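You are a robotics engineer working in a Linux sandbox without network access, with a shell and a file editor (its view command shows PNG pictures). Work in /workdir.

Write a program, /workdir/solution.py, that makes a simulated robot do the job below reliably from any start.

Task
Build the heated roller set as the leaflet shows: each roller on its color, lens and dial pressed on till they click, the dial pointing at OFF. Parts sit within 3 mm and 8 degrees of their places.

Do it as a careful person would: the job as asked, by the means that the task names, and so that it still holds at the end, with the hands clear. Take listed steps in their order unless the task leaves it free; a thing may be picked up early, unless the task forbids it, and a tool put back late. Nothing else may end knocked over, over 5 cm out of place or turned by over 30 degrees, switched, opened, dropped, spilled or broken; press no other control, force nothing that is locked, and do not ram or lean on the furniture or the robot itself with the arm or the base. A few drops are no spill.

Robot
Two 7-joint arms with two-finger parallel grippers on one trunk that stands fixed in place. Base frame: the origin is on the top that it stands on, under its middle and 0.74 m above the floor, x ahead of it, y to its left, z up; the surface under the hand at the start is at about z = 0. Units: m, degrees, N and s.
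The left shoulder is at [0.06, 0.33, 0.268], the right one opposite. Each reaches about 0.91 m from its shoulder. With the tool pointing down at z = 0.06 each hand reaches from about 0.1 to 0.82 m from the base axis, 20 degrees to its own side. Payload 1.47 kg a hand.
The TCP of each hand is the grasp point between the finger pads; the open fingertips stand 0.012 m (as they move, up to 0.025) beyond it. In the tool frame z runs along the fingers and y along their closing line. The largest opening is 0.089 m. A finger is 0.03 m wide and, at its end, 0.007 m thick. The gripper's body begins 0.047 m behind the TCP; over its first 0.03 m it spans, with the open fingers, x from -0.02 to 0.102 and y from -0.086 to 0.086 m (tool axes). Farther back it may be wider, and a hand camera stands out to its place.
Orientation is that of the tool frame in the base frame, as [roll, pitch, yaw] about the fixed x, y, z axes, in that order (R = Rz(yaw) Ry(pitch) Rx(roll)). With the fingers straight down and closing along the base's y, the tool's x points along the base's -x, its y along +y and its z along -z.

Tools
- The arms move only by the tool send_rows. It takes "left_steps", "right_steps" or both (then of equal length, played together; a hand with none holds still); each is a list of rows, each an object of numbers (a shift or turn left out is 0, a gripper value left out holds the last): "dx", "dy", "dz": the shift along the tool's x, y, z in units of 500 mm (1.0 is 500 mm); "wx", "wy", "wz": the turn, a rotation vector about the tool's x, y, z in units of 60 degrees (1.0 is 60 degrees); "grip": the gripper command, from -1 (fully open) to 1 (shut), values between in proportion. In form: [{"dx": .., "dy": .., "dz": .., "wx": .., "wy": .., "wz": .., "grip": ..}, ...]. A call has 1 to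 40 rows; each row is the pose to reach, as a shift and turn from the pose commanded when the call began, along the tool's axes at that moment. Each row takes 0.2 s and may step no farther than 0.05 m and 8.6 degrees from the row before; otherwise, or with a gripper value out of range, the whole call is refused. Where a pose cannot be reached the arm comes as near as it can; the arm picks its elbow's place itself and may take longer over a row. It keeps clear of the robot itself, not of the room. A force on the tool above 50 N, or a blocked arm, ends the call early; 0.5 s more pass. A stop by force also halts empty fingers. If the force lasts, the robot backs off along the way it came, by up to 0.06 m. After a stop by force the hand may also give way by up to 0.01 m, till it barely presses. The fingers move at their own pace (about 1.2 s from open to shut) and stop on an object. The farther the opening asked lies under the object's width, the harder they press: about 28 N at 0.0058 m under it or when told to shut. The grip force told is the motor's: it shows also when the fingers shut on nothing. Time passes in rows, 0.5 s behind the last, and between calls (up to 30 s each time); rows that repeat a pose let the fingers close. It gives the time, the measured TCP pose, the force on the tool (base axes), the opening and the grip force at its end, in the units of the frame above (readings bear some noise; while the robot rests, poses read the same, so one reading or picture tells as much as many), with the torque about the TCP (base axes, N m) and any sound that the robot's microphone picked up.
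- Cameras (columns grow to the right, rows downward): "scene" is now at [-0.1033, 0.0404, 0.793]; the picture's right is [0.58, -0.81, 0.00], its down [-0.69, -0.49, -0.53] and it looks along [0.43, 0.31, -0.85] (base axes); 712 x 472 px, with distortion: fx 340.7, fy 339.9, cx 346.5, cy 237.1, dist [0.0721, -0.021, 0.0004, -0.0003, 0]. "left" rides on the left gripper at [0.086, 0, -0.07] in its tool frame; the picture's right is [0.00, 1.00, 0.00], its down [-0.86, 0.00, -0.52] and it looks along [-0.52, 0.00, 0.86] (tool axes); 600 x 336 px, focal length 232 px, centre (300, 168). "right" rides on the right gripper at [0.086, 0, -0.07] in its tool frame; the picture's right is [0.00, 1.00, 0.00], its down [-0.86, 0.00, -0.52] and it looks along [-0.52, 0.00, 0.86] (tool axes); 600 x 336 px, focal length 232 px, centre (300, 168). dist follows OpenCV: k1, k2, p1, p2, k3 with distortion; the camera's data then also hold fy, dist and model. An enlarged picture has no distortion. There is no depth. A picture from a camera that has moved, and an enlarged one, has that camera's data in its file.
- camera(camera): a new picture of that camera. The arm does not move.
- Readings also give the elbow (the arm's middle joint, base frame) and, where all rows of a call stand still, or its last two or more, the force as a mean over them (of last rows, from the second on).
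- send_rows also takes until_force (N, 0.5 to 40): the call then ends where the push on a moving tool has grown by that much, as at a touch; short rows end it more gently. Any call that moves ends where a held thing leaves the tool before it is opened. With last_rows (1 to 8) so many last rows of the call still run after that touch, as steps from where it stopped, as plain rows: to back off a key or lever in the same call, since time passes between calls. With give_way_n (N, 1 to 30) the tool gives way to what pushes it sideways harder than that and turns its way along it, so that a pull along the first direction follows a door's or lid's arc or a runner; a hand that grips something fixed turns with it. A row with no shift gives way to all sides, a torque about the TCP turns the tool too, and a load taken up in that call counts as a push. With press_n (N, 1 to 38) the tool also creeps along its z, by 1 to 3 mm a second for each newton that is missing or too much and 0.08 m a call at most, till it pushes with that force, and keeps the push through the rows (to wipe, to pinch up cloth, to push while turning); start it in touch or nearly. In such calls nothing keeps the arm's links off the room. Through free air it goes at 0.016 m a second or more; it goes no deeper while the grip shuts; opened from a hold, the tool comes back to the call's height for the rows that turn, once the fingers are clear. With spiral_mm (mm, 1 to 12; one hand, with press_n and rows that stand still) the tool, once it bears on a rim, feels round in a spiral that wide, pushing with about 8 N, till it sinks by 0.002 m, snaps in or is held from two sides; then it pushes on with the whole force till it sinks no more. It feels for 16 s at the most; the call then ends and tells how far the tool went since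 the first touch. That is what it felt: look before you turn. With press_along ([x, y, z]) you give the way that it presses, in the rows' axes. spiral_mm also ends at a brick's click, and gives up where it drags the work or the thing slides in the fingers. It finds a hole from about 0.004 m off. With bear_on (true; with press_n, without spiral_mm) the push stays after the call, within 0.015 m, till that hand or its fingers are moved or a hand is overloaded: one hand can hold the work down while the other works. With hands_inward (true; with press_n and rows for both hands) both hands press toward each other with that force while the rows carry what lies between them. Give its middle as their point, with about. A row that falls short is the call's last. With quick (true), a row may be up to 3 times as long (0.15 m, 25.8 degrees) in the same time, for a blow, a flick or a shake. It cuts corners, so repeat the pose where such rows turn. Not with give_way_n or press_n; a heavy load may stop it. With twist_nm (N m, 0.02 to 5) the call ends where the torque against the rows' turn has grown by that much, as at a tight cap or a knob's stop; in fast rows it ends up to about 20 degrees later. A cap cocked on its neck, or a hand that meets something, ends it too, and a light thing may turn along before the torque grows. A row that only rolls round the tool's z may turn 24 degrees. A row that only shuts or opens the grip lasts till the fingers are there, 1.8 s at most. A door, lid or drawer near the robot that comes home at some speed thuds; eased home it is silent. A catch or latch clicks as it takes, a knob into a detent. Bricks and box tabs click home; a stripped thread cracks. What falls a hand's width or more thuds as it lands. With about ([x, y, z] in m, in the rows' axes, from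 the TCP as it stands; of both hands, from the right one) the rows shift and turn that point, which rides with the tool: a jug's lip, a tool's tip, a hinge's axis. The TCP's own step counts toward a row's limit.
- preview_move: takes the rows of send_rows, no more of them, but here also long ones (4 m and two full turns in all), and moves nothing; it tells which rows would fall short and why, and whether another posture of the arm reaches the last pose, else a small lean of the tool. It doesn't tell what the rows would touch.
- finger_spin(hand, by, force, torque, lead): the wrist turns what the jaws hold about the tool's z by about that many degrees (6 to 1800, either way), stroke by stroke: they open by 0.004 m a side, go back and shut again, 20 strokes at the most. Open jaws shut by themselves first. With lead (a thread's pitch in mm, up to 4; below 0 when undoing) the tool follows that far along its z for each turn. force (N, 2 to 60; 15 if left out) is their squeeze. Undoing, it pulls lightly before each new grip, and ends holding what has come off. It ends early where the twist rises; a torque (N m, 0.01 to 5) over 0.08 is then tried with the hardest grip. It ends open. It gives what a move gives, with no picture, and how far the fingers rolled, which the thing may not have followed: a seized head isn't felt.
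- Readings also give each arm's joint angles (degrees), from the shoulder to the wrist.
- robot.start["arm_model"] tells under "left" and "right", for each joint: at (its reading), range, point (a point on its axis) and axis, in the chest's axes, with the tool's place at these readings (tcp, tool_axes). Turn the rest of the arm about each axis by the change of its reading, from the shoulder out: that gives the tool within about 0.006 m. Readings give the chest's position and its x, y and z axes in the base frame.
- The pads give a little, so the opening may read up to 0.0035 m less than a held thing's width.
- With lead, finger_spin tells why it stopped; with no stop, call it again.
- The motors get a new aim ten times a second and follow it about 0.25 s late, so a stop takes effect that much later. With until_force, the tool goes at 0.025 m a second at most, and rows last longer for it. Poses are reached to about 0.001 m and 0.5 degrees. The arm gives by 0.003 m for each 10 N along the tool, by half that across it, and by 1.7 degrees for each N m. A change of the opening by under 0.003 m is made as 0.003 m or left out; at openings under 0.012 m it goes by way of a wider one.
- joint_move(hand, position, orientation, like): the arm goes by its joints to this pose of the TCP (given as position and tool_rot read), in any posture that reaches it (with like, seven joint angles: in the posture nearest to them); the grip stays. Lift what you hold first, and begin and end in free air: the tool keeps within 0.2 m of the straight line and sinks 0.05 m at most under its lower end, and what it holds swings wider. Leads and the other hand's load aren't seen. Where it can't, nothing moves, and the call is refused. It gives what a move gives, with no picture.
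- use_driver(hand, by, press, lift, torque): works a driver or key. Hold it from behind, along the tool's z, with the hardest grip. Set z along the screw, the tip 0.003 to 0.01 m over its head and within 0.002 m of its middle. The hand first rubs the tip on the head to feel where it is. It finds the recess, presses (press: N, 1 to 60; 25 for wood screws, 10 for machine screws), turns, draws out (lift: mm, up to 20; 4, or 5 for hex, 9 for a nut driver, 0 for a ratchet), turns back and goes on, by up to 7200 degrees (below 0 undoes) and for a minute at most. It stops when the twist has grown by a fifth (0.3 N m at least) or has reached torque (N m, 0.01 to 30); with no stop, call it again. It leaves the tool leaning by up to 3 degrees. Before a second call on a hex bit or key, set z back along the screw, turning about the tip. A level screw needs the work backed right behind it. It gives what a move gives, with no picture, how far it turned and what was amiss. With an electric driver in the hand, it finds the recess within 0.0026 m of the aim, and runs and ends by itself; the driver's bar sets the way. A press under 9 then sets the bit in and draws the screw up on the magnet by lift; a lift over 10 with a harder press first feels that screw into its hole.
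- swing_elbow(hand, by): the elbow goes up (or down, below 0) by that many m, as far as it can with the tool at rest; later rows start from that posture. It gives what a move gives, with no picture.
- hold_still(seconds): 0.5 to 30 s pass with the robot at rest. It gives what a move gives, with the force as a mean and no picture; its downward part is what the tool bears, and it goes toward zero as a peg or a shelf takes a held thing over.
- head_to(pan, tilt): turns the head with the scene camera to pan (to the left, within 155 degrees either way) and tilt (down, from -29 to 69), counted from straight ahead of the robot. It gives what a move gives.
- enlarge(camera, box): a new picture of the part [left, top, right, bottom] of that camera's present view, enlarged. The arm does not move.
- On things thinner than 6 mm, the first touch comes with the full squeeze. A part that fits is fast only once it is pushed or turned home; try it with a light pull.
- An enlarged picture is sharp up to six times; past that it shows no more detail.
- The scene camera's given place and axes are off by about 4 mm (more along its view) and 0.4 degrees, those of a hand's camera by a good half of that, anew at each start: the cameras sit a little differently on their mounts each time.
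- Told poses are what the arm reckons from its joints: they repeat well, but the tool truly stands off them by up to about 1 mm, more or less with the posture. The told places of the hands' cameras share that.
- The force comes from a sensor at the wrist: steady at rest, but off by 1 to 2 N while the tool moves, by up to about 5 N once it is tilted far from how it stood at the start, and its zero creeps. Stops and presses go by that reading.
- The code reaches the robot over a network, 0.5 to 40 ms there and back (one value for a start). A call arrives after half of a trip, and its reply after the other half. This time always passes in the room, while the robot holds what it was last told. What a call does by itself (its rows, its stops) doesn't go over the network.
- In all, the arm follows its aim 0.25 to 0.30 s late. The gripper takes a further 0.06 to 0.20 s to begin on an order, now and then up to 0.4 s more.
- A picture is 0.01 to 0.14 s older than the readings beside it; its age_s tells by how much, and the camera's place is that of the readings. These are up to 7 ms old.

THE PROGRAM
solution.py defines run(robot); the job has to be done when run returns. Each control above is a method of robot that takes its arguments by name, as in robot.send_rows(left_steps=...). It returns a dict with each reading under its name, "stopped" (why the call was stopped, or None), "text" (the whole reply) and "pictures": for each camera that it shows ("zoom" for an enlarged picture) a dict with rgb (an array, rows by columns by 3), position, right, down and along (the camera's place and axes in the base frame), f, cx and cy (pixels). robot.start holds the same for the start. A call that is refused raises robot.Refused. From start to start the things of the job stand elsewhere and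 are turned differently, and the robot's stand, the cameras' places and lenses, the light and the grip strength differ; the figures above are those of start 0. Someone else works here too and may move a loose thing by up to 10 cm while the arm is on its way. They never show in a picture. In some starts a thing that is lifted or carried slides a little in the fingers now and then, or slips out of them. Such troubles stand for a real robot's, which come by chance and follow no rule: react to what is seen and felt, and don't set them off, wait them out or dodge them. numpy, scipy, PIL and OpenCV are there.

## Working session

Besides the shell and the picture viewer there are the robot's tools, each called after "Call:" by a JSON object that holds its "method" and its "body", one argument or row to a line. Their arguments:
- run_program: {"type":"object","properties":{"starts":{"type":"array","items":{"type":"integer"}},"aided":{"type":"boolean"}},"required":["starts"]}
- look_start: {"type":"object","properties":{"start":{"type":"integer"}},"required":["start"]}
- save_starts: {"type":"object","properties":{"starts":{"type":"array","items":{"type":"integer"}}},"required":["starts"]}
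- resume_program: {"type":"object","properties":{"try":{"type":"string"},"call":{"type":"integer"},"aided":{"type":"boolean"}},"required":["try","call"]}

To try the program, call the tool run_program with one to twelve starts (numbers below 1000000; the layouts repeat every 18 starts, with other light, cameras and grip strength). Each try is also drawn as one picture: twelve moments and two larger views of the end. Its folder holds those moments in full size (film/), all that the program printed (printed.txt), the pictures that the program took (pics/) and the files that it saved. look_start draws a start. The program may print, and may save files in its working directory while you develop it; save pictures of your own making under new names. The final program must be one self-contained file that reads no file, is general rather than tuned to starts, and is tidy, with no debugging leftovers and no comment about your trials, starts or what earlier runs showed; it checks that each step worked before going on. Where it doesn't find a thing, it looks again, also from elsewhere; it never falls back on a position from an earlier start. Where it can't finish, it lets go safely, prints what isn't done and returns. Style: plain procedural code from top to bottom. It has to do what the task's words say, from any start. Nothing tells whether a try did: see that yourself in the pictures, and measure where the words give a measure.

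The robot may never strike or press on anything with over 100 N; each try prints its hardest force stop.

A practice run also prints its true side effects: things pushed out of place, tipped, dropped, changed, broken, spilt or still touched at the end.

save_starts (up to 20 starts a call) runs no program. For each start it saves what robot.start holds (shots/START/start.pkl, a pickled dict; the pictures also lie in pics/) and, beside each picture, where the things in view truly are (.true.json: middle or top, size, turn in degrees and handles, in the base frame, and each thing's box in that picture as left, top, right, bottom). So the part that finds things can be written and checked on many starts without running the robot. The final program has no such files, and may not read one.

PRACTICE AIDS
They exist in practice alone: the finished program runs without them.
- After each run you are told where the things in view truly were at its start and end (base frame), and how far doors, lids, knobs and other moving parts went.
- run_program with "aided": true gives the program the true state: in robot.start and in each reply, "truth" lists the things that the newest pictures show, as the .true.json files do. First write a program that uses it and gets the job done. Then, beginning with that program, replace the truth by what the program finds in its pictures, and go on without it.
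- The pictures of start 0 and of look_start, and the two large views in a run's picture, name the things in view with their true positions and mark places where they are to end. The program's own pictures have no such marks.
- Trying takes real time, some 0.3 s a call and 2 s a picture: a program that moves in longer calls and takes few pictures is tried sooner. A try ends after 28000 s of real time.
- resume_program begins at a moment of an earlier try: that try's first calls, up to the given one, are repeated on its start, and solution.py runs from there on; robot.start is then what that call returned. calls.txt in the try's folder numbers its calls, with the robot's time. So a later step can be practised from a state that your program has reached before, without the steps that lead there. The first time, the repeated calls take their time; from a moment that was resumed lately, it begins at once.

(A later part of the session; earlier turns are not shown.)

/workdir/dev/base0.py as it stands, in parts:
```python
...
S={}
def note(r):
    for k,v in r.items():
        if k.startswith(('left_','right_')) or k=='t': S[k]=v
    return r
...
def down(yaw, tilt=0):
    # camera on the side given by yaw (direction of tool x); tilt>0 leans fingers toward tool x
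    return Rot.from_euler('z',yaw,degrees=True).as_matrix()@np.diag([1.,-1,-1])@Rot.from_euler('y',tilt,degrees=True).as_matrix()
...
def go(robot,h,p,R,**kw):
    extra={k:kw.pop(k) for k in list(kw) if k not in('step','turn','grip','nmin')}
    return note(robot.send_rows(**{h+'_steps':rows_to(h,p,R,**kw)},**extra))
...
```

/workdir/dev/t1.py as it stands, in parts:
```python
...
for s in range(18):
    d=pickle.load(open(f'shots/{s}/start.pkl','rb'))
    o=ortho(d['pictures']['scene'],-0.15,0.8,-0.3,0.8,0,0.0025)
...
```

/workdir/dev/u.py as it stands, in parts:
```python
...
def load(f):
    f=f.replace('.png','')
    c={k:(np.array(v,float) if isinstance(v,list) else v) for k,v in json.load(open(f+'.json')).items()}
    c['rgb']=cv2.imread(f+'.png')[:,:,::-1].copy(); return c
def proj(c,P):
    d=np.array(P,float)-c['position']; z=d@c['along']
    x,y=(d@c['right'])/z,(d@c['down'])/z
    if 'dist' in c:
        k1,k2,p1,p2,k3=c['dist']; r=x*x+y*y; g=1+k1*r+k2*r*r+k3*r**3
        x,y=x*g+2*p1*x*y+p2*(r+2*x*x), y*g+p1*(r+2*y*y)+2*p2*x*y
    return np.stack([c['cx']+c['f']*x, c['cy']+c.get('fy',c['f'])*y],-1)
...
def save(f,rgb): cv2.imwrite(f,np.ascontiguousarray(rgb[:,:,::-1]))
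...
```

Call:
{"method": "run_program", "body": {
  "starts": [0]
}}

```text
start 0: the program ran to its end; ended at 36 s after 22 calls; force stops 2, the hardest at 55 N; side effects: none; picture: runs/008_start0/film.png
truly, at the start (base frame, m): roller heater middle [0.383, 0.262, 0.05], turned -90.0 degrees; roller deck middle [0.139, 0.467, 0.017], turned -176.0 degrees; large roller middle [0.381, -0.015, 0.031], turned -90.0 degrees; large roller middle [0.565, 0.073, 0.031], turned -96.0 degrees; medium roller middle [0.309, -0.015, 0.031], turned -90.0 degrees; small roller middle [0.453, 0.109, 0.031], turned -90.0 degrees; small roller middle [0.309, 0.047, 0.031], turned -90.0 degrees; small roller middle [0.381, 0.109, 0.031], turned -90.0 degrees; small roller middle [0.266, 0.205, 0.031], turned -64.0 degrees; medium roller middle [0.329, 0.108, 0.031], turned 94.0 degrees; large roller middle [0.475, 0.051, 0.031], turned -87.0 degrees; large roller middle [0.42, 0.036, 0.031], turned -89.0 degrees; pin tub middle [0.21, 0.246, 0.018], turned 66.0 degrees; roller cover middle [0.407, 0.513, 0.05], turned -92.0 degrees; heat dial middle [0.247, 0.092, 0.009], turned 108.0 degrees; lamp lens middle [0.215, -0.006, 0.007], turned 56.0 degrees
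truly, at the end (base frame, m): roller heater middle [0.383, 0.262, 0.05], turned -90.0 degrees; roller deck middle [0.139, 0.467, 0.017], turned -176.0 degrees; large roller middle [0.381, -0.015, 0.031], turned -90.0 degrees; large roller middle [0.565, 0.073, 0.031], turned -96.0 degrees; medium roller middle [0.309, -0.015, 0.031], turned -90.0 degrees; small roller middle [0.453, 0.109, 0.031], turned -90.0 degrees; small roller middle [0.309, 0.047, 0.031], turned -90.0 degrees; small roller middle [0.381, 0.109, 0.031], turned -90.0 degrees; small roller middle [0.266, 0.205, 0.031], turned -64.0 degrees; medium roller middle [0.329, 0.108, 0.031], turned 94.0 degrees; large roller middle [0.475, 0.051, 0.031], turned -87.0 degrees; large roller middle [0.42, 0.036, 0.031], turned -89.0 degrees; pin tub middle [0.21, 0.246, 0.018], turned 66.0 degrees; roller cover middle [0.423, 0.517, 0.05], turned -91.0 degrees; heat dial middle [0.247, 0.092, 0.009], turned 108.0 degrees; lamp lens middle [0.215, -0.006, 0.007], turned 56.0 degrees
jm right [0.35, -0.3, 0.3] None 1.8 [0.3499, -0.3004, 0.2999] [44.0, -43.3, -27.1, 137.0, -18.3, 83.2, -154.2]
jm left [0.3, 0.55, 0.3] None 5.2 [0.2999, 0.5501, 0.3001] [4.2, -46.9, -7.5, 159.2, -67.3, 80.1, -69.6]
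stopped in row 2 (left hand): the force on the tool changed by as much as was asked; the commanded pose now lies on the row's line, as far along as the tool got [0.3006, 0.6431, 0.3006] [-0.1, -0.3, -0.2]
jm left [0.3, 0.8, 0.3] stopped (left hand): the force on the tool passed its limit at 50 N (the readings are from after the stop); the commanded pose is now the measured one 1.299999999999999 [0.3405, 0.643, 0.3068] [-6.6, -32.5, -17.8, 148.7, -77.5, 62.0, -71.7]
jm left [0.3, 0.5, 0.3] None 4.1 [0.3003, 0.5002, 0.3001] [-109.4, -62.9, 43.8, 133.6, 38.5, 98.9, 101.2]
jm left [0.407, 0.513, 0.06] stopped (left hand): the force on the tool passed its limit at 55 N (the readings are from after the stop); the commanded pose is now the measured one 1.6999999999999993 [0.4074, 0.5344, 0.1236] [-120.1, -52.9, 81.7, 136.0, 58.1, 68.3, 106.3]
jm left [0.3, 0.5, 0.3] None 1.5 [0.2998, 0.5004, 0.2999] [-93.0, -51.9, 38.1, 135.6, 29.2, 89.2, 112.5]
jm left [0.35, 0.06, 0.25] None 2.0 [0.3504, 0.0598, 0.2501] [-46.5, -55.6, 52.5, 147.4, 83.6, 95.4, 67.0]
jm right [0.35, -0.06, 0.25] None 5.200000000000003 [0.35, -0.0598, 0.2502] [5.5, -29.3, 17.3, 149.5, 63.1, 58.2, 76.4]
0.03 None [0.3494, 0.0293, 0.2498] [0.0, -0.3, 0.0] 0.022 [0.35, -0.0598, 0.2502] ['stopped', 'text', 't', "left joints allow a turn about the tool's z of", 'head pan, tilt', 'stops so far', 'pictures']
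0.0 None [0.3503, -0.0006, 0.25] [0.1, -0.2, 0.2] 0.022 [0.35, -0.0598, 0.2502] ['stopped', 'text', 't', "left joints allow a turn about the tool's z of", 'head pan, tilt', 'stops so far', 'pictures']
-0.01 None [0.3508, -0.0082, 0.2515] [0.0, 3.8, 1.2] 0.022 [0.3502, -0.0618, 0.2489] ['stopped', 'text', 't', "left joints allow a turn about the tool's z of", 'head pan, tilt', 'stops so far', 'pictures']
-0.02 None [0.3519, -0.0145, 0.251] [-0.1, 13.3, 4.4] 0.0224 [0.351, -0.0662, 0.2468] ['stopped', 'text', 't', "left joints allow a turn about the tool's z of", 'head pan, tilt', 'stops so far', 'pictures']
-0.03 None [0.3519, -0.0248, 0.2521] [0.3, 22.4, 7.7] 0.0241 [0.3511, -0.0702, 0.2448] ['stopped', 'text', 't', "left joints allow a turn about the tool's z of", 'head pan, tilt', 'stops so far', 'pictures']
```

```bash
cd /workdir; cat >> dev/base0.py <<'E'
def eul(R): return [float(x) for x in Rot.from_matrix(R).as_euler('xyz',degrees=True)]
def jm(robot,h,p,R,**kw):
    try:
        t0=S['t']
        r=note(robot.joint_move(hand=h,position=list(map(float,p)),orientation=eul(R),**kw)); print('jm',h,np.round(p,3),r['stopped'],round(S['t']-t0,1),S[h+'_position'],S[h+'_joint angles'],kw)
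        return True
    except robot.Refused as e: print('refused',p,e)
PTS=np.array([[0,0,0],[0,0,0],[0,0,.293],[.0525,0,.293],[-.025,0,.6355],[-.025,0,.6355],[-.101,0,.7325],[-.101,0,.8823]])
def fk(h,q):
    sg=-1 if h=='left' else 1
    R=np.eye(3);t=np.array([.06,-.33*sg,.268]);out=[]
    for j in range(7):
        a=np.array([0,0,sg]) if j%2==0 else np.array([0,1,0])
        Rj=Rot.from_rotvec(np.radians(q[j])*a).as_matrix()
        t=t+R@(PTS[j]-Rj@PTS[j]);R=R@Rj;out.append((R,t))
    return R@PTS[7]+t,R@np.diag([-1.,-1,1]),out
def jq(robot,h,q):
    p,R,_=fk(h,q); return jm(robot,h,p,R,like=list(map(float,q)))
def campose(pos,along,dn):
    along=np.array(along,float);along/=np.linalg.norm(along);dn=np.array(dn,float);dn-=along*(dn@along);dn/=np.linalg.norm(dn)
    C=np.array([np.cross(dn,along),dn,along]).T
    M=np.array([[0,1,0],[-0.856,0,-0.517],[-0.517,0,0.856]]).T
    R=C@M.T; R=Rot.from_matrix(R).as_matrix()
    return np.array(pos)-R@[0.086,0,-0.07],R
E
cat dev/base0.py > solution.py; cat >> solution.py <<'E'
def run(robot):
    note(robot.start)
    log=[]
    def shot(box=None):
        r=robot.camera(camera='right') if box is None else robot.enlarge(camera='right',box=box)
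        log.append((S['left_joint angles'],S['left_opening'],list(r['pictures'].values())[0]))
    jm(robot,'right',[0.35,-0.3,0.35],down(180))
    jm(robot,'right',*campose([0.3,-0.45,0.4],[0,1,0],[0,0,1]))
    for q in [[0,0,0,90,0,90,0],[90,0,0,90,0,90,0],[45,0,0,90,0,90,90],[45,-40,0,130,0,90,0],[45,0,0,45,90,30,0]]:
        jq(robot,'left',q); shot([130,30,470,221]);shot([130,130,470,321])
    jq(robot,'left',[45,0,0,90,0,90,0])
    jm(robot,'left',[0.4,0.2,0.25],down(180))
    jm(robot,'right',*campose([0.4,-0.3,0.36],[0,1,0],[0,0,1]))
    for yaw in (180,90):
      for g in (-1,0.1,1):
        go(robot,'left',[0.4,0.2,0.25],down(yaw),grip=g); note(robot.hold_still(seconds=1)); shot([200,102,400,214])
    jm(robot,'left',[0.4,0.3,0.35],down(180))
    jm(robot,'right',[0.3,-0.3,0.3],down(-90,-45))
    jm(robot,'right',*campose([0.02,-0.2,0.2],[0,1,0],[0,0,1])); shot()
    jm(robot,'right',*campose([0.35,0,0.25],[-1,0,0],[0,0,1])); shot()
    pickle.dump(log,open('log.pkl','wb'))
E
```

```text
(no output)
```

Call:
{"method": "run_program", "body": {
  "starts": [0]
}}

```text
start 0: the program ran to its end; ended at 61 s after 44 calls; force stops 0; side effects: none; picture: runs/009_start0/film.png
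truly, at the start (base frame, m): roller heater middle [0.383, 0.262, 0.05], turned -90.0 degrees; roller deck middle [0.139, 0.467, 0.017], turned -176.0 degrees; large roller middle [0.381, -0.015, 0.031], turned -90.0 degrees; large roller middle [0.565, 0.073, 0.031], turned -96.0 degrees; medium roller middle [0.309, -0.015, 0.031], turned -90.0 degrees; small roller middle [0.453, 0.109, 0.031], turned -90.0 degrees; small roller middle [0.309, 0.047, 0.031], turned -90.0 degrees; small roller middle [0.381, 0.109, 0.031], turned -90.0 degrees; small roller middle [0.266, 0.205, 0.031], turned -64.0 degrees; medium roller middle [0.329, 0.108, 0.031], turned 94.0 degrees; large roller middle [0.475, 0.051, 0.031], turned -87.0 degrees; large roller middle [0.42, 0.036, 0.031], turned -89.0 degrees; pin tub middle [0.21, 0.246, 0.018], turned 66.0 degrees; roller cover middle [0.407, 0.513, 0.05], turned -92.0 degrees; heat dial middle [0.247, 0.092, 0.009], turned 108.0 degrees; lamp lens middle [0.215, -0.006, 0.007], turned 56.0 degrees
truly, at the end (base frame, m): roller heater middle [0.383, 0.262, 0.05], turned -90.0 degrees; roller deck middle [0.139, 0.467, 0.017], turned -176.0 degrees; large roller middle [0.381, -0.015, 0.031], turned -90.0 degrees; large roller middle [0.565, 0.073, 0.031], turned -96.0 degrees; medium roller middle [0.309, -0.015, 0.031], turned -90.0 degrees; small roller middle [0.453, 0.109, 0.031], turned -90.0 degrees; small roller middle [0.309, 0.047, 0.031], turned -90.0 degrees; small roller middle [0.381, 0.109, 0.031], turned -90.0 degrees; medium roller middle [0.329, 0.108, 0.031], turned 94.0 degrees; large roller middle [0.475, 0.051, 0.031], turned -87.0 degrees; large roller middle [0.42, 0.036, 0.031], turned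 -89.0 degrees; roller cover middle [0.407, 0.513, 0.05], turned -92.0 degrees; lamp lens middle [0.215, -0.006, 0.007], turned 56.0 degrees; air baffle middle [0.27, -0.115, 0.013], turned -90.0 degrees; center button middle [0.25, -0.195, 0.009], turned -90.0 degrees; face plate middle [0.405, -0.127, 0.011], turned -90.0 degrees
jm right [ 0.35 -0.3   0.35] None 1.8 [0.3499, -0.3003, 0.3495] [46.4, -42.4, -26.2, 128.3, -17.2, 90.8, -153.8] {}
jm right [ 0.3   -0.346  0.437] None 4.5 [0.3003, -0.3456, 0.4377] [-94.6, -30.8, 32.0, 117.0, 48.7, 141.6, 39.7] {}
jm left [0.531 0.33  0.392] None 3.8 [0.5309, 0.3292, 0.3918] [-13.6, -0.1, 13.6, 90.1, 0.0, 89.9, -0.2] {'like': [0.0, 0.0, 0.0, 90.0, 0.0, 90.0, 0.0]}
refused [ 0.06   -0.141   0.3917] it found no way there; nothing moved
jm left [ 0.393 -0.003  0.392] None 2.6 [0.3931, -0.0034, 0.3912] [10.3, 0.1, 34.9, 90.0, -0.2, 89.9, 89.9] {'like': [45.0, 0.0, 0.0, 90.0, 0.0, 90.0, 90.0]}
jm left [0.251 0.139 0.357] None 2.5 [0.2511, 0.1385, 0.3571] [43.5, -40.0, 0.9, 130.0, 0.8, 90.0, -0.7] {'like': [45.0, -40.0, 0.0, 130.0, 0.0, 90.0, 0.0]}
jm left [ 0.315 -0.006  1.036] None 2.5 [0.3155, -0.0058, 1.0354] [46.0, -0.1, -1.2, 45.2, 90.5, 30.2, -0.4] {'like': [45.0, 0.0, 0.0, 45.0, 90.0, 30.0, 0.0]}
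jm left [ 0.393 -0.003  0.392] None 2.7 [0.3928, -0.0027, 0.3918] [41.7, -0.1, 3.2, 90.1, 0.1, 89.9, 0.1] {'like': [45.0, 0.0, 0.0, 90.0, 0.0, 90.0, 0.0]}
jm left [0.4  0.2  0.25] None 3.7 [0.3998, 0.2001, 0.2505] [48.9, -23.5, -24.5, 134.0, -10.2, 68.1, -150.0] {}
jm right [ 0.4   -0.196  0.397] None 1.4 [0.3998, -0.1951, 0.3972] [-85.7, -44.4, 46.4, 125.7, 76.3, 129.9, 57.0] {}
jm left [0.4  0.3  0.35] None 6.8 [0.4006, 0.3001, 0.3498] [86.7, 69.6, -133.7, 116.3, 48.3, 115.4, 132.5] {}
jm right [ 0.3 -0.3  0.3] None 1.4 [0.2993, -0.2999, 0.3] [-62.5, -41.3, 21.5, 143.3, 44.3, 111.0, 42.7] {}
jm right [ 0.02  -0.096  0.237] None 4.9 [0.0194, -0.0955, 0.2369] [105.4, -75.2, 24.4, 172.1, 169.6, -29.5, 40.5] {}
jm right [0.246 0.    0.287] None 4.2 [0.2453, -0.0004, 0.2873] [21.0, 14.0, 18.9, 101.9, 32.4, 111.2, 40.1] {}
```

```bash
cd /workdir; cat > dev/t4.py <<'E'
from u import *
from base0 import fk
log=pickle.load(open('runs/009_start0/log.pkl','rb'))
def grid(c,y,x0,z0,step,n):
    i=c['rgb'].copy(); i=(255*(i/255.)**1.3).astype(np.uint8)
    for k in range(-n,n+1):
        a=proj(c,[[x0+k*step,y,z0-n*step],[x0+k*step,y,z0+n*step]]).astype(int); cv2.line(i,tuple(a[0]),tuple(a[1]),(255,0,0) if k==0 else (0,160,255),1)
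        a=proj(c,[[x0-n*step,y,z0+k*step],[x0+n*step,y,z0+k*step]]).astype(int); cv2.line(i,tuple(a[0]),tuple(a[1]),(255,0,0) if k==0 else (0,160,255),1)
    return cv2.addWeighted(i,0.5,c['rgb'],0.5,0)[::-1,::-1]
ims=[grid(log[k][2],0.2,0.4,0.25,0.02,12) for k in range(10,16)]
ims+=[grid(log[16][2],0,0,0,0.05,14),log[17][2]['rgb'][::-1,::-1],log[0][2]['rgb'][::-1,::-1]]
save('pics/a.png',np.vstack([np.hstack(ims[i*3:i*3+3]) for i in range(3)]))
E
python3 dev/t4.py
```

```text
(no output)
```

View /workdir/pics/a.png

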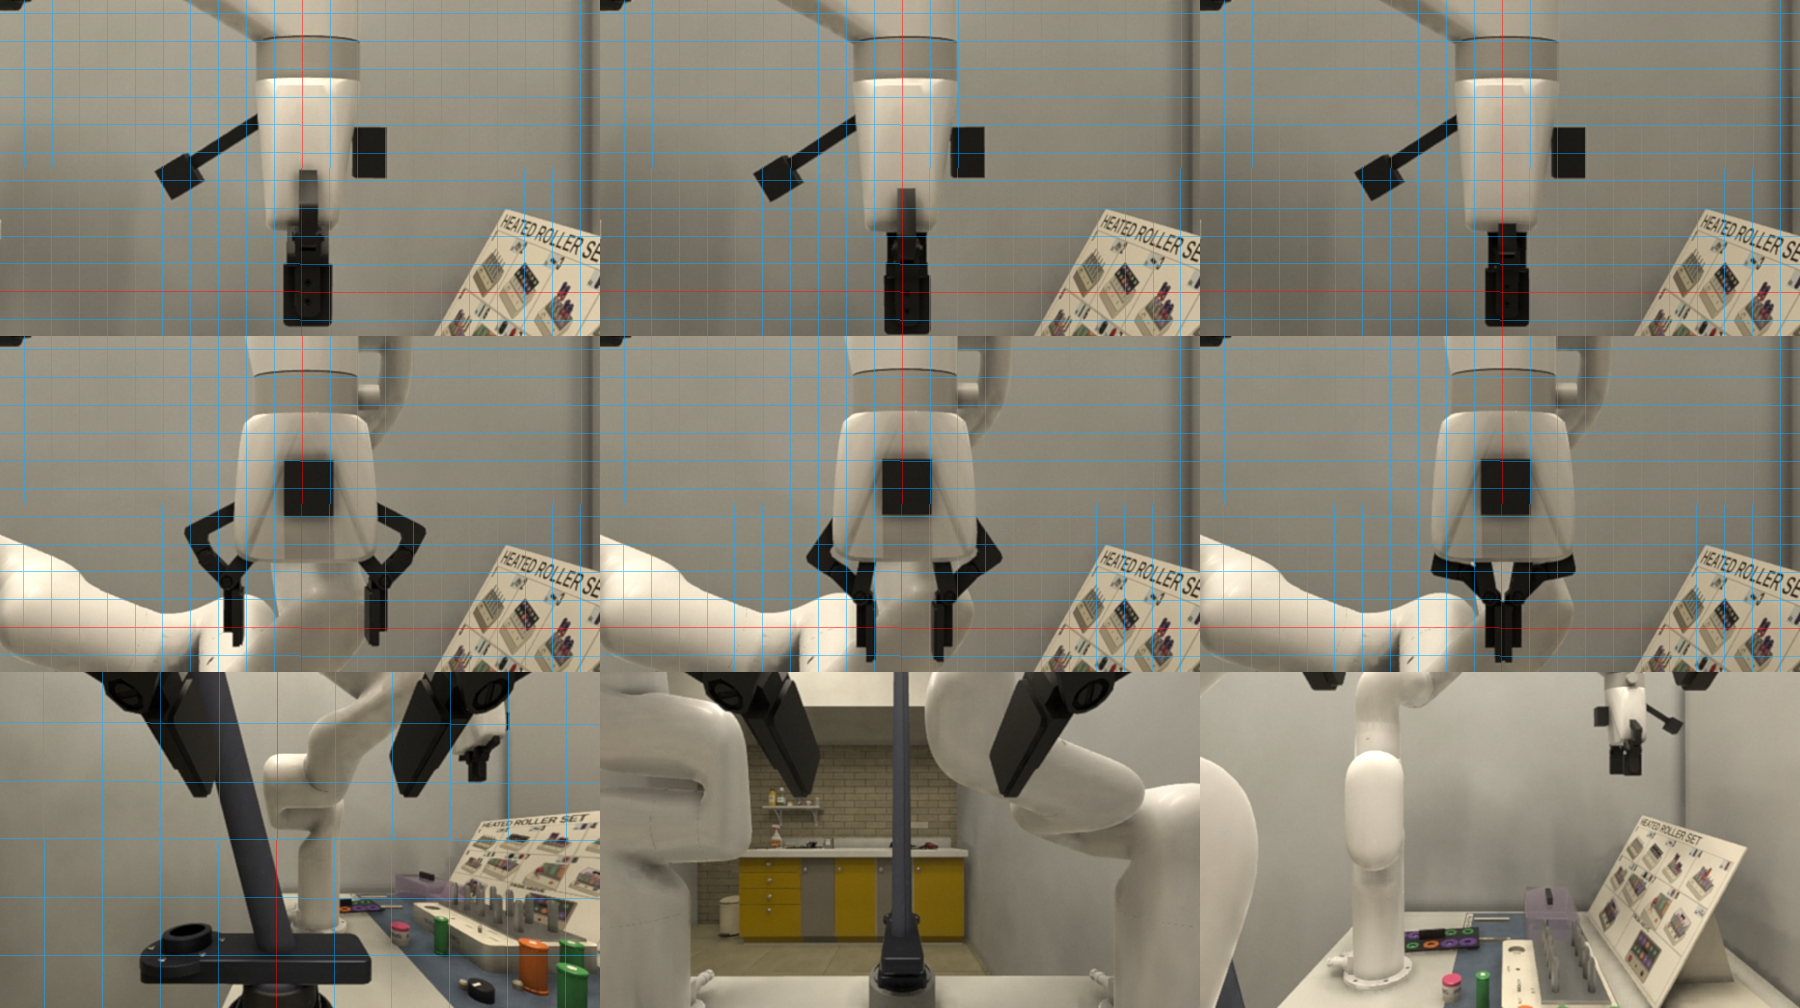

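```bash
cd /workdir; cat > dev/t5.py <<'E'
from u import *
from base0 import fk
log=pickle.load(open('runs/009_start0/log.pkl','rb'))
# link index (0 = after joint 1), a, b, radius   in zero configuration, shoulder at origin
exec(open('dev/caps.py').read())
def draw(c,h,q):
    i=(255*(c['rgb']/255.)**1.5).astype(np.uint8)
    p,R,F=fk(h,q)
    cols=[(255,0,0),(0,200,0),(0,0,255),(255,0,255),(0,200,200),(255,128,0),(255,255,0),(0,0,0)]
    for l,a,b,r in CAPS:
        Rl,t=F[l] if l>=0 else (np.eye(3),F[0][1])
        for s in np.linspace(0,1,max(2,int(np.linalg.norm(np.subtract(a,b))/0.05)+1)):
            P=Rl@(np.array(a)*(1-s)+np.array(b)*s)+t
            d=P-c['position']; D=np.linalg.norm(d); d/=D
            if d@c['along']<0.3: continue
            e=np.cross(d,[0,0,1.]);e/=np.linalg.norm(e);g=np.cross(d,e);th=np.linspace(0,6.29,30)[:,None]
            uv=proj(c,P+r/np.sqrt(1-(r/D)**2)*(np.cos(th)*e+np.sin(th)*g))
            cv2.polylines(i,[uv.astype(np.int32)],True,cols[l],1,cv2.LINE_AA)
    return i
ims=[draw(log[k][2],'left',log[k][0])[::-1,::-1] for k in [0,1,4,5,6,7,8,9]]+[draw(log[17][2],'left',log[17][0])[::-1,::-1]]
top=np.vstack([np.hstack(ims[i*3:i*3+3]) for i in range(3)])
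b=[]
for s in [0,7,10]:
    d=pickle.load(open(f'shots/{s}/start.pkl','rb')); c=d['pictures']['scene']; c['rgb']=draw(c,'left',d['left_joint angles']); b.append(c['rgb'][:,:600])
save('pics/a.png',np.vstack([top,np.hstack(b)]))
E
cat > dev/caps.py <<'E'
CAPS=[(-1,(0,0,-.25),(0,0,-.12),.047),
(0,(0,-.02,-.06),(0,-.025,0),.052),
(1,(0,.06,0),(0,.06,.10),.047),(1,(0,.06,.10),(0,0,.17),.047),
(2,(0,0,.2),(.0525,-.02,.293),.047),
(3,(.0525,.06,.293),(-.025,.06,.38),.044),(3,(-.025,.06,.38),(-.025,0,.45),.044),
(4,(-.025,0,.47),(-.025,0,.52),.042),(4,(-.025,.03,.56),(-.025,.06,.6355),.035),
(5,(-.025,0,.6355),(-.101,0,.6355),.04),(5,(-.101,0,.6355),(-.101,0,.70),.04)]
E
python3 dev/t5.py
```

```text
(no output)
```

View /workdir/pics/a.png

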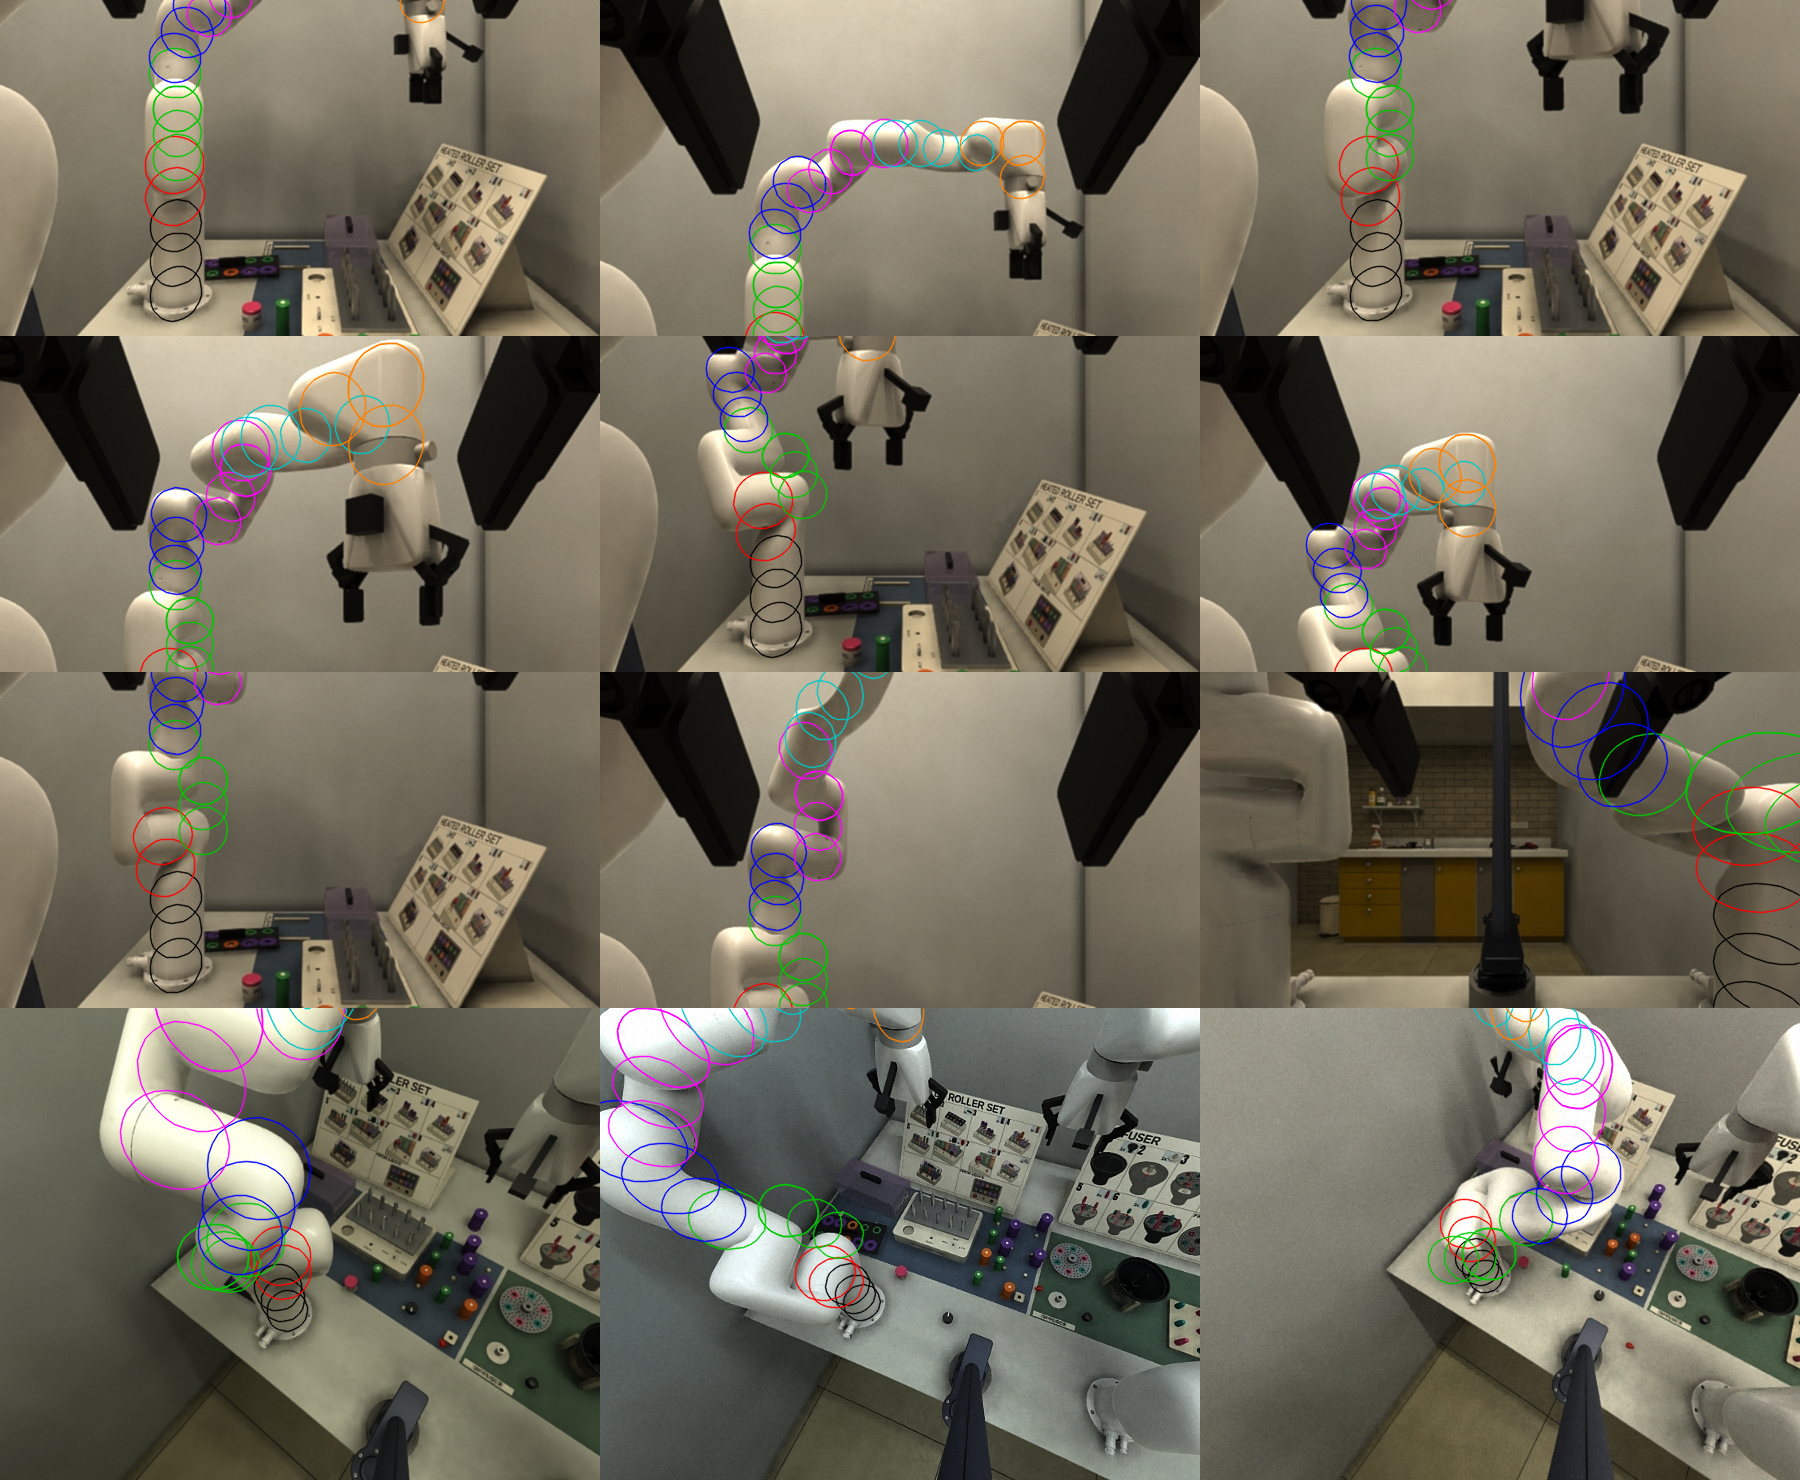

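```bash
cd /workdir; cat > dev/caps.py <<'E'
CAPS=[(-1,(0,0,-.25),(0,0,-.10),.048),
(0,(0,.005,-.06),(0,.015,0),.05),(0,(0,.015,0),(0,-.04,0),.05),
(1,(0,-.08,0),(0,-.08,.115),.048),(1,(0,-.08,.115),(0,0,.125),.045),(1,(0,0,.125),(0,0,.2),.045),
(2,(0,0,.2),(.0525,0,.293),.047),(2,(.0525,0,.293),(.0525,.07,.293),.045),
(3,(.0525,.07,.293),(-.025,.07,.385),.043),(3,(-.025,.07,.385),(-.025,0,.39),.043),(3,(-.025,0,.39),(-.025,0,.46),.043),
(4,(-.025,0,.46),(-.025,0,.52),.042),(4,(-.02,.03,.55),(-.025,.055,.6355),.04),
(5,(-.025,0,.6355),(-.101,0,.63),.042),(5,(-.101,0,.63),(-.101,0,.70),.04)]
E
sed -i "s/P=Rl@(np.array(a)\*(1-s)+np.array(b)\*s)+t/P=Rl@((np.array(a)*(1-s)+np.array(b)*s)*[1,1 if h=='left' else -1,1])+t/" dev/t5.py
sed -i "s/for s in \[0,7,10\]:/for s in [4,13,10]:/; s/b.append(c\['rgb'\]\[:,:600\])/c['rgb']=draw(c,'right',d['right_joint angles']); b.append(c['rgb'][:,112:] if s!=10 else c['rgb'][:,:600])/" dev/t5.py
python3 dev/t5.py
```

```text
(no output)
```

View /workdir/pics/a.png

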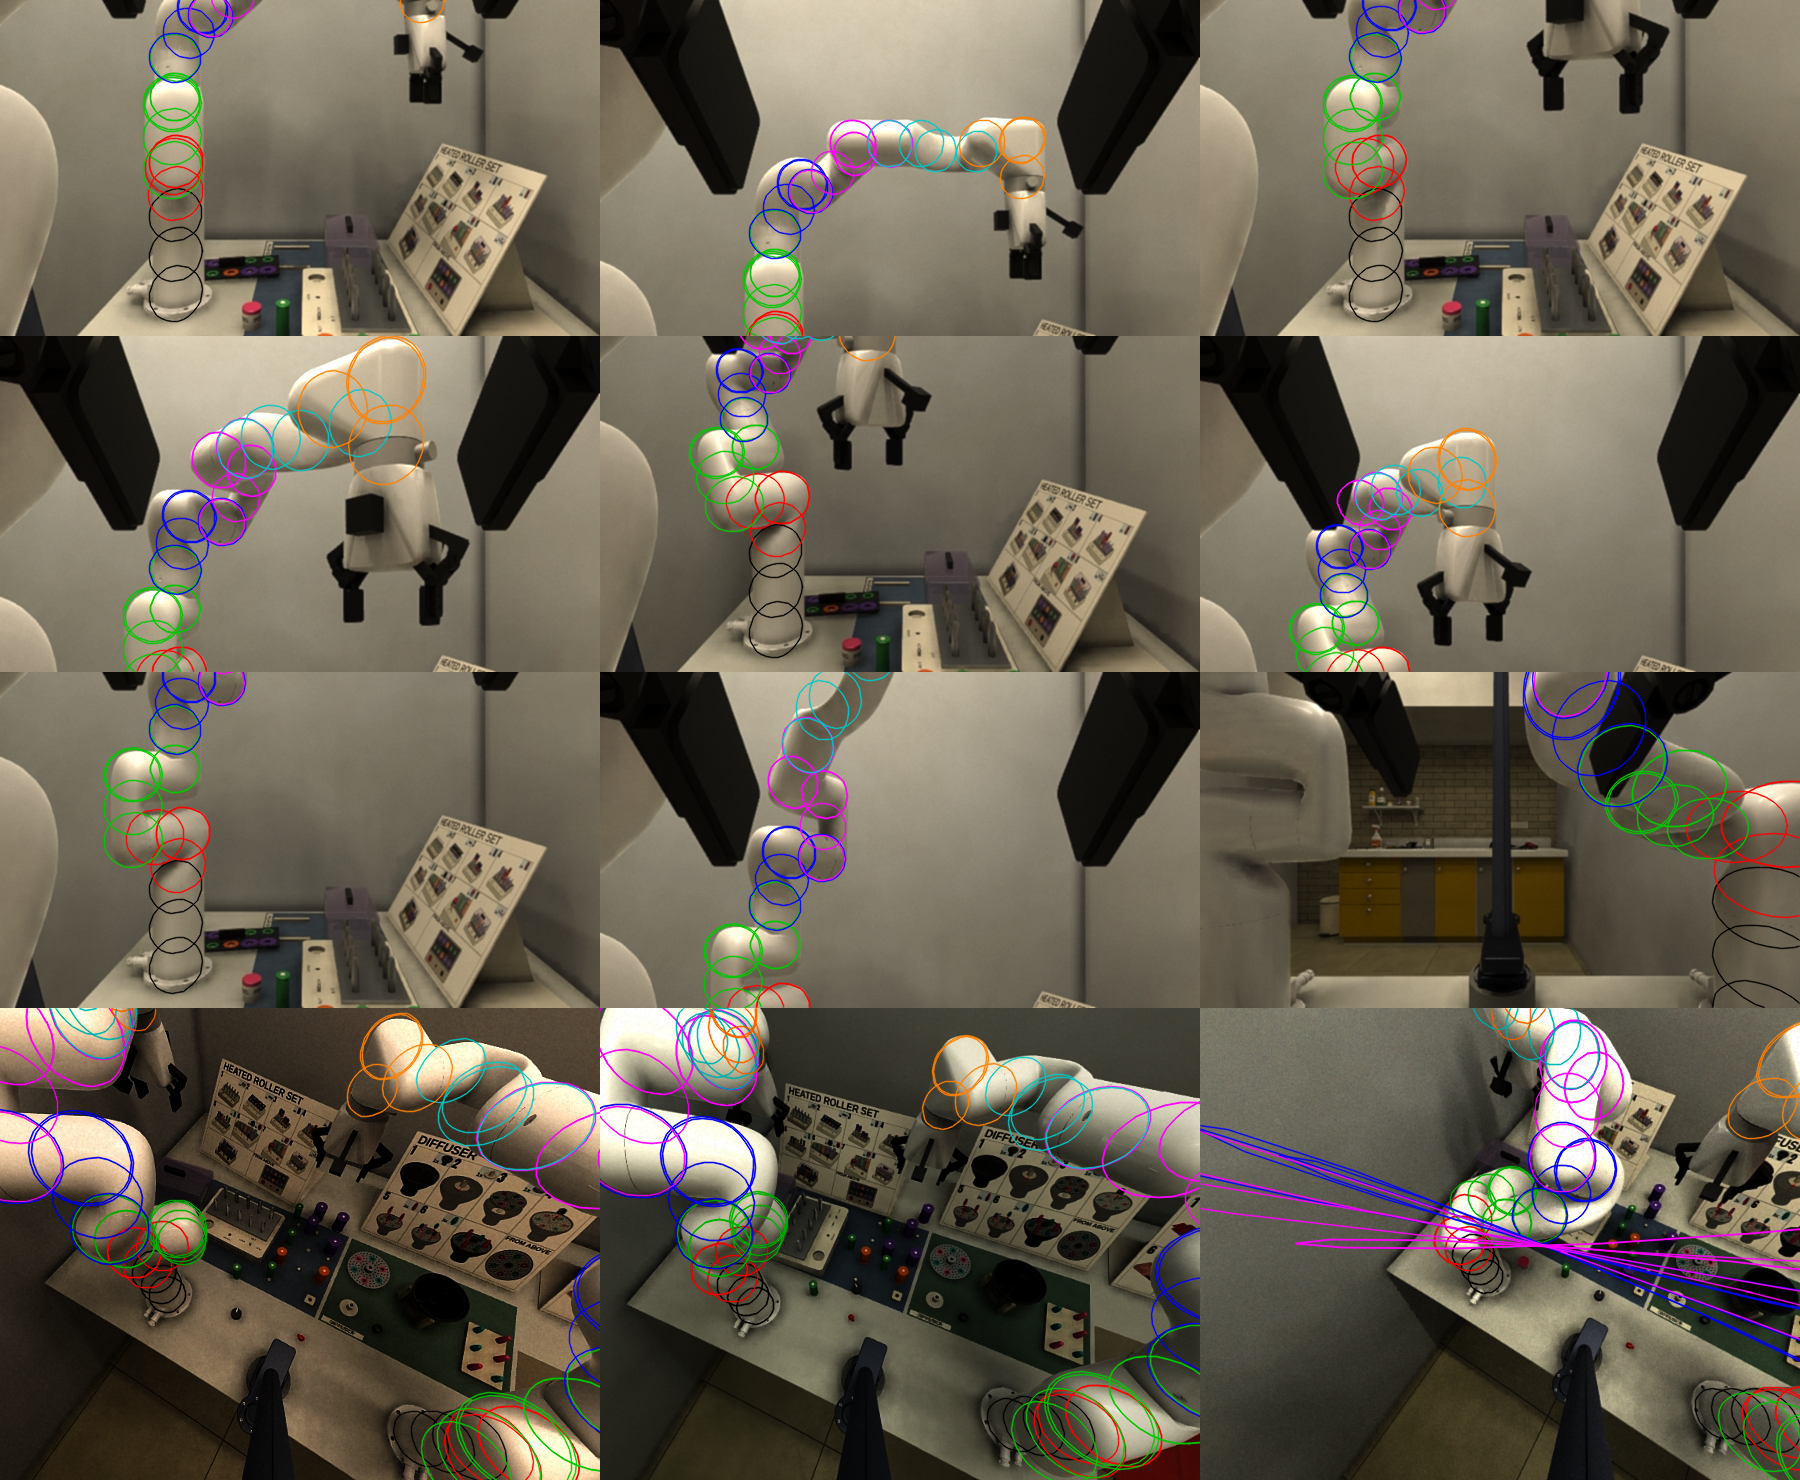

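```bash
cd /workdir; cat dev/base0.py > solution.py; cat >> solution.py <<'E'
def run(robot):
    note(robot.start)
    log=[]
    def shot(h,box=None,tag=''):
        r=robot.camera(camera=h) if box is None else robot.enlarge(camera=h,box=box)
        log.append((tag,h,dict(S),list(r['pictures'].values())[0]))
    for h in ['left','right']:
        jm(robot,h,[0.3,0.25 if h=='left' else -0.3,0.35],down(90 if h=='left' else -90,-45))
    for g in (-1,-0.3,0.3,1):
        note(robot.send_rows(left_steps=[{'grip':g}],right_steps=[{'grip':g}])); note(robot.hold_still(seconds=0.5))
        for h in ['left','right']:
            o=S[h+'_opening']; du=o/2*232/0.115
            for sg in ([-1,1] if g<0 else [0]):
                u=int(300+sg*(du+15)); shot(h,[u-100,184,u+100,296],'finger')
    pickle.dump(log,open('log.pkl','wb'))
E
```

```text
(no output)
```

Call:
{"method": "run_program", "body": {
  "starts": [0]
}}

```text
start 0: the program ran to its end; ended at 15 s after 22 calls; force stops 0; side effects: none; picture: runs/010_start0/film.png
truly, at the start (base frame, m): roller heater middle [0.383, 0.262, 0.05], turned -90.0 degrees; roller deck middle [0.139, 0.467, 0.017], turned -176.0 degrees; large roller middle [0.381, -0.015, 0.031], turned -90.0 degrees; large roller middle [0.565, 0.073, 0.031], turned -96.0 degrees; medium roller middle [0.309, -0.015, 0.031], turned -90.0 degrees; small roller middle [0.453, 0.109, 0.031], turned -90.0 degrees; small roller middle [0.309, 0.047, 0.031], turned -90.0 degrees; small roller middle [0.381, 0.109, 0.031], turned -90.0 degrees; small roller middle [0.266, 0.205, 0.031], turned -64.0 degrees; medium roller middle [0.329, 0.108, 0.031], turned 94.0 degrees; large roller middle [0.475, 0.051, 0.031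], turned -87.0 degrees; large roller middle [0.42, 0.036, 0.031], turned -89.0 degrees; pin tub middle [0.21, 0.246, 0.018], turned 66.0 degrees; roller cover middle [0.407, 0.513, 0.05], turned -92.0 degrees; heat dial middle [0.247, 0.092, 0.009], turned 108.0 degrees; lamp lens middle [0.215, -0.006, 0.007], turned 56.0 degrees
truly, at the end (base frame, m): roller heater middle [0.383, 0.262, 0.05], turned -90.0 degrees; roller deck middle [0.139, 0.467, 0.017], turned -176.0 degrees; large roller middle [0.381, -0.015, 0.031], turned -90.0 degrees; large roller middle [0.565, 0.073, 0.031], turned -96.0 degrees; medium roller middle [0.309, -0.015, 0.031], turned -90.0 degrees; small roller middle [0.453, 0.109, 0.031], turned -90.0 degrees; small roller middle [0.309, 0.047, 0.031], turned -90.0 degrees; small roller middle [0.381, 0.109, 0.031], turned -90.0 degrees; small roller middle [0.266, 0.205, 0.031], turned -64.0 degrees; medium roller middle [0.329, 0.108, 0.031], turned 94.0 degrees; large roller middle [0.475, 0.051, 0.031], turned -87.0 degrees; large roller middle [0.42, 0.036, 0.031], turned -89.0 degrees; pin tub middle [0.21, 0.246, 0.018], turned 66.0 degrees; roller cover middle [0.407, 0.513, 0.05], turned -92.0 degrees; heat dial middle [0.247, 0.092, 0.009], turned 108.0 degrees; lamp lens middle [0.215, -0.006, 0.007], turned 56.0 degrees
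jm left [0.3  0.25 0.35] None 2.2 [0.2998, 0.2503, 0.3498] [9.4, -49.1, -21.2, 144.2, 29.2, 87.1, 83.1] {}
jm right [ 0.3  -0.3   0.35] None 4.1 [0.3, -0.2999, 0.3498] [-78.5, -45.5, 28.4, 134.2, 46.6, 125.1, 39.5] {}
```

```bash
cd /workdir; d=$(ls -d runs/* | tail -1); cat > dev/t6.py <<E
from u import *
log=pickle.load(open('$d/log.pkl','rb'))
ims=[]
for tag,h,S,c in log:
    if h=='left':
        print(S[h+'_opening']); i=(255*(c['rgb']/255.)**0.5).astype(np.uint8); ims.append(i)
        p=np.array(S[h+'_position']);R=Rot.from_euler('xyz',S[h+'_tool_rot'],degrees=True).as_matrix()
        print(R.T@(c['position']-p),R.T@c['right'],R.T@c['down'],R.T@c['along'],c['f'],c['cx'],c['cy'])
save('pics/a.png',np.vstack([np.hstack(ims[i*2:i*2+2]) for i in range(3)]))
E
python3 dev/t6.py
```

```text
0.0889
[ 0.0861 -0.001  -0.0704] [-0.      1.      0.0002] [-0.8557  0.0001 -0.5175] [-0.5175 -0.0002  0.8557] 696.8 615.0 -48.0
0.0889
[ 0.0861 -0.001  -0.0704] [-0.      1.      0.0002] [-0.8557  0.0001 -0.5175] [-0.5175 -0.0002  0.8557] 696.8 -12.0 -48.0
0.0581
[ 0.0861 -0.001  -0.0704] [-0.      1.      0.0002] [-0.8557  0.0001 -0.5175] [-0.5175 -0.0002  0.8557] 696.8 522.0 -48.0
0.0581
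[ 0.0861 -0.001  -0.0704] [-0.      1.      0.0002] [-0.8557  0.0001 -0.5175] [-0.5175 -0.0002  0.8557] 696.8 81.0 -48.0
0.0308
[ 0.0861 -0.001  -0.0703] [-0.0001  1.      0.0003] [-0.8557  0.0001 -0.5175] [-0.5175 -0.0003  0.8557] 696.8 300.0 -48.0
0.0
[ 0.0864 -0.001  -0.0707] [-0.0002  1.      0.0006] [-0.8557 -0.     -0.5175] [-0.5175 -0.0006  0.8557] 696.8 300.0 -48.0
```

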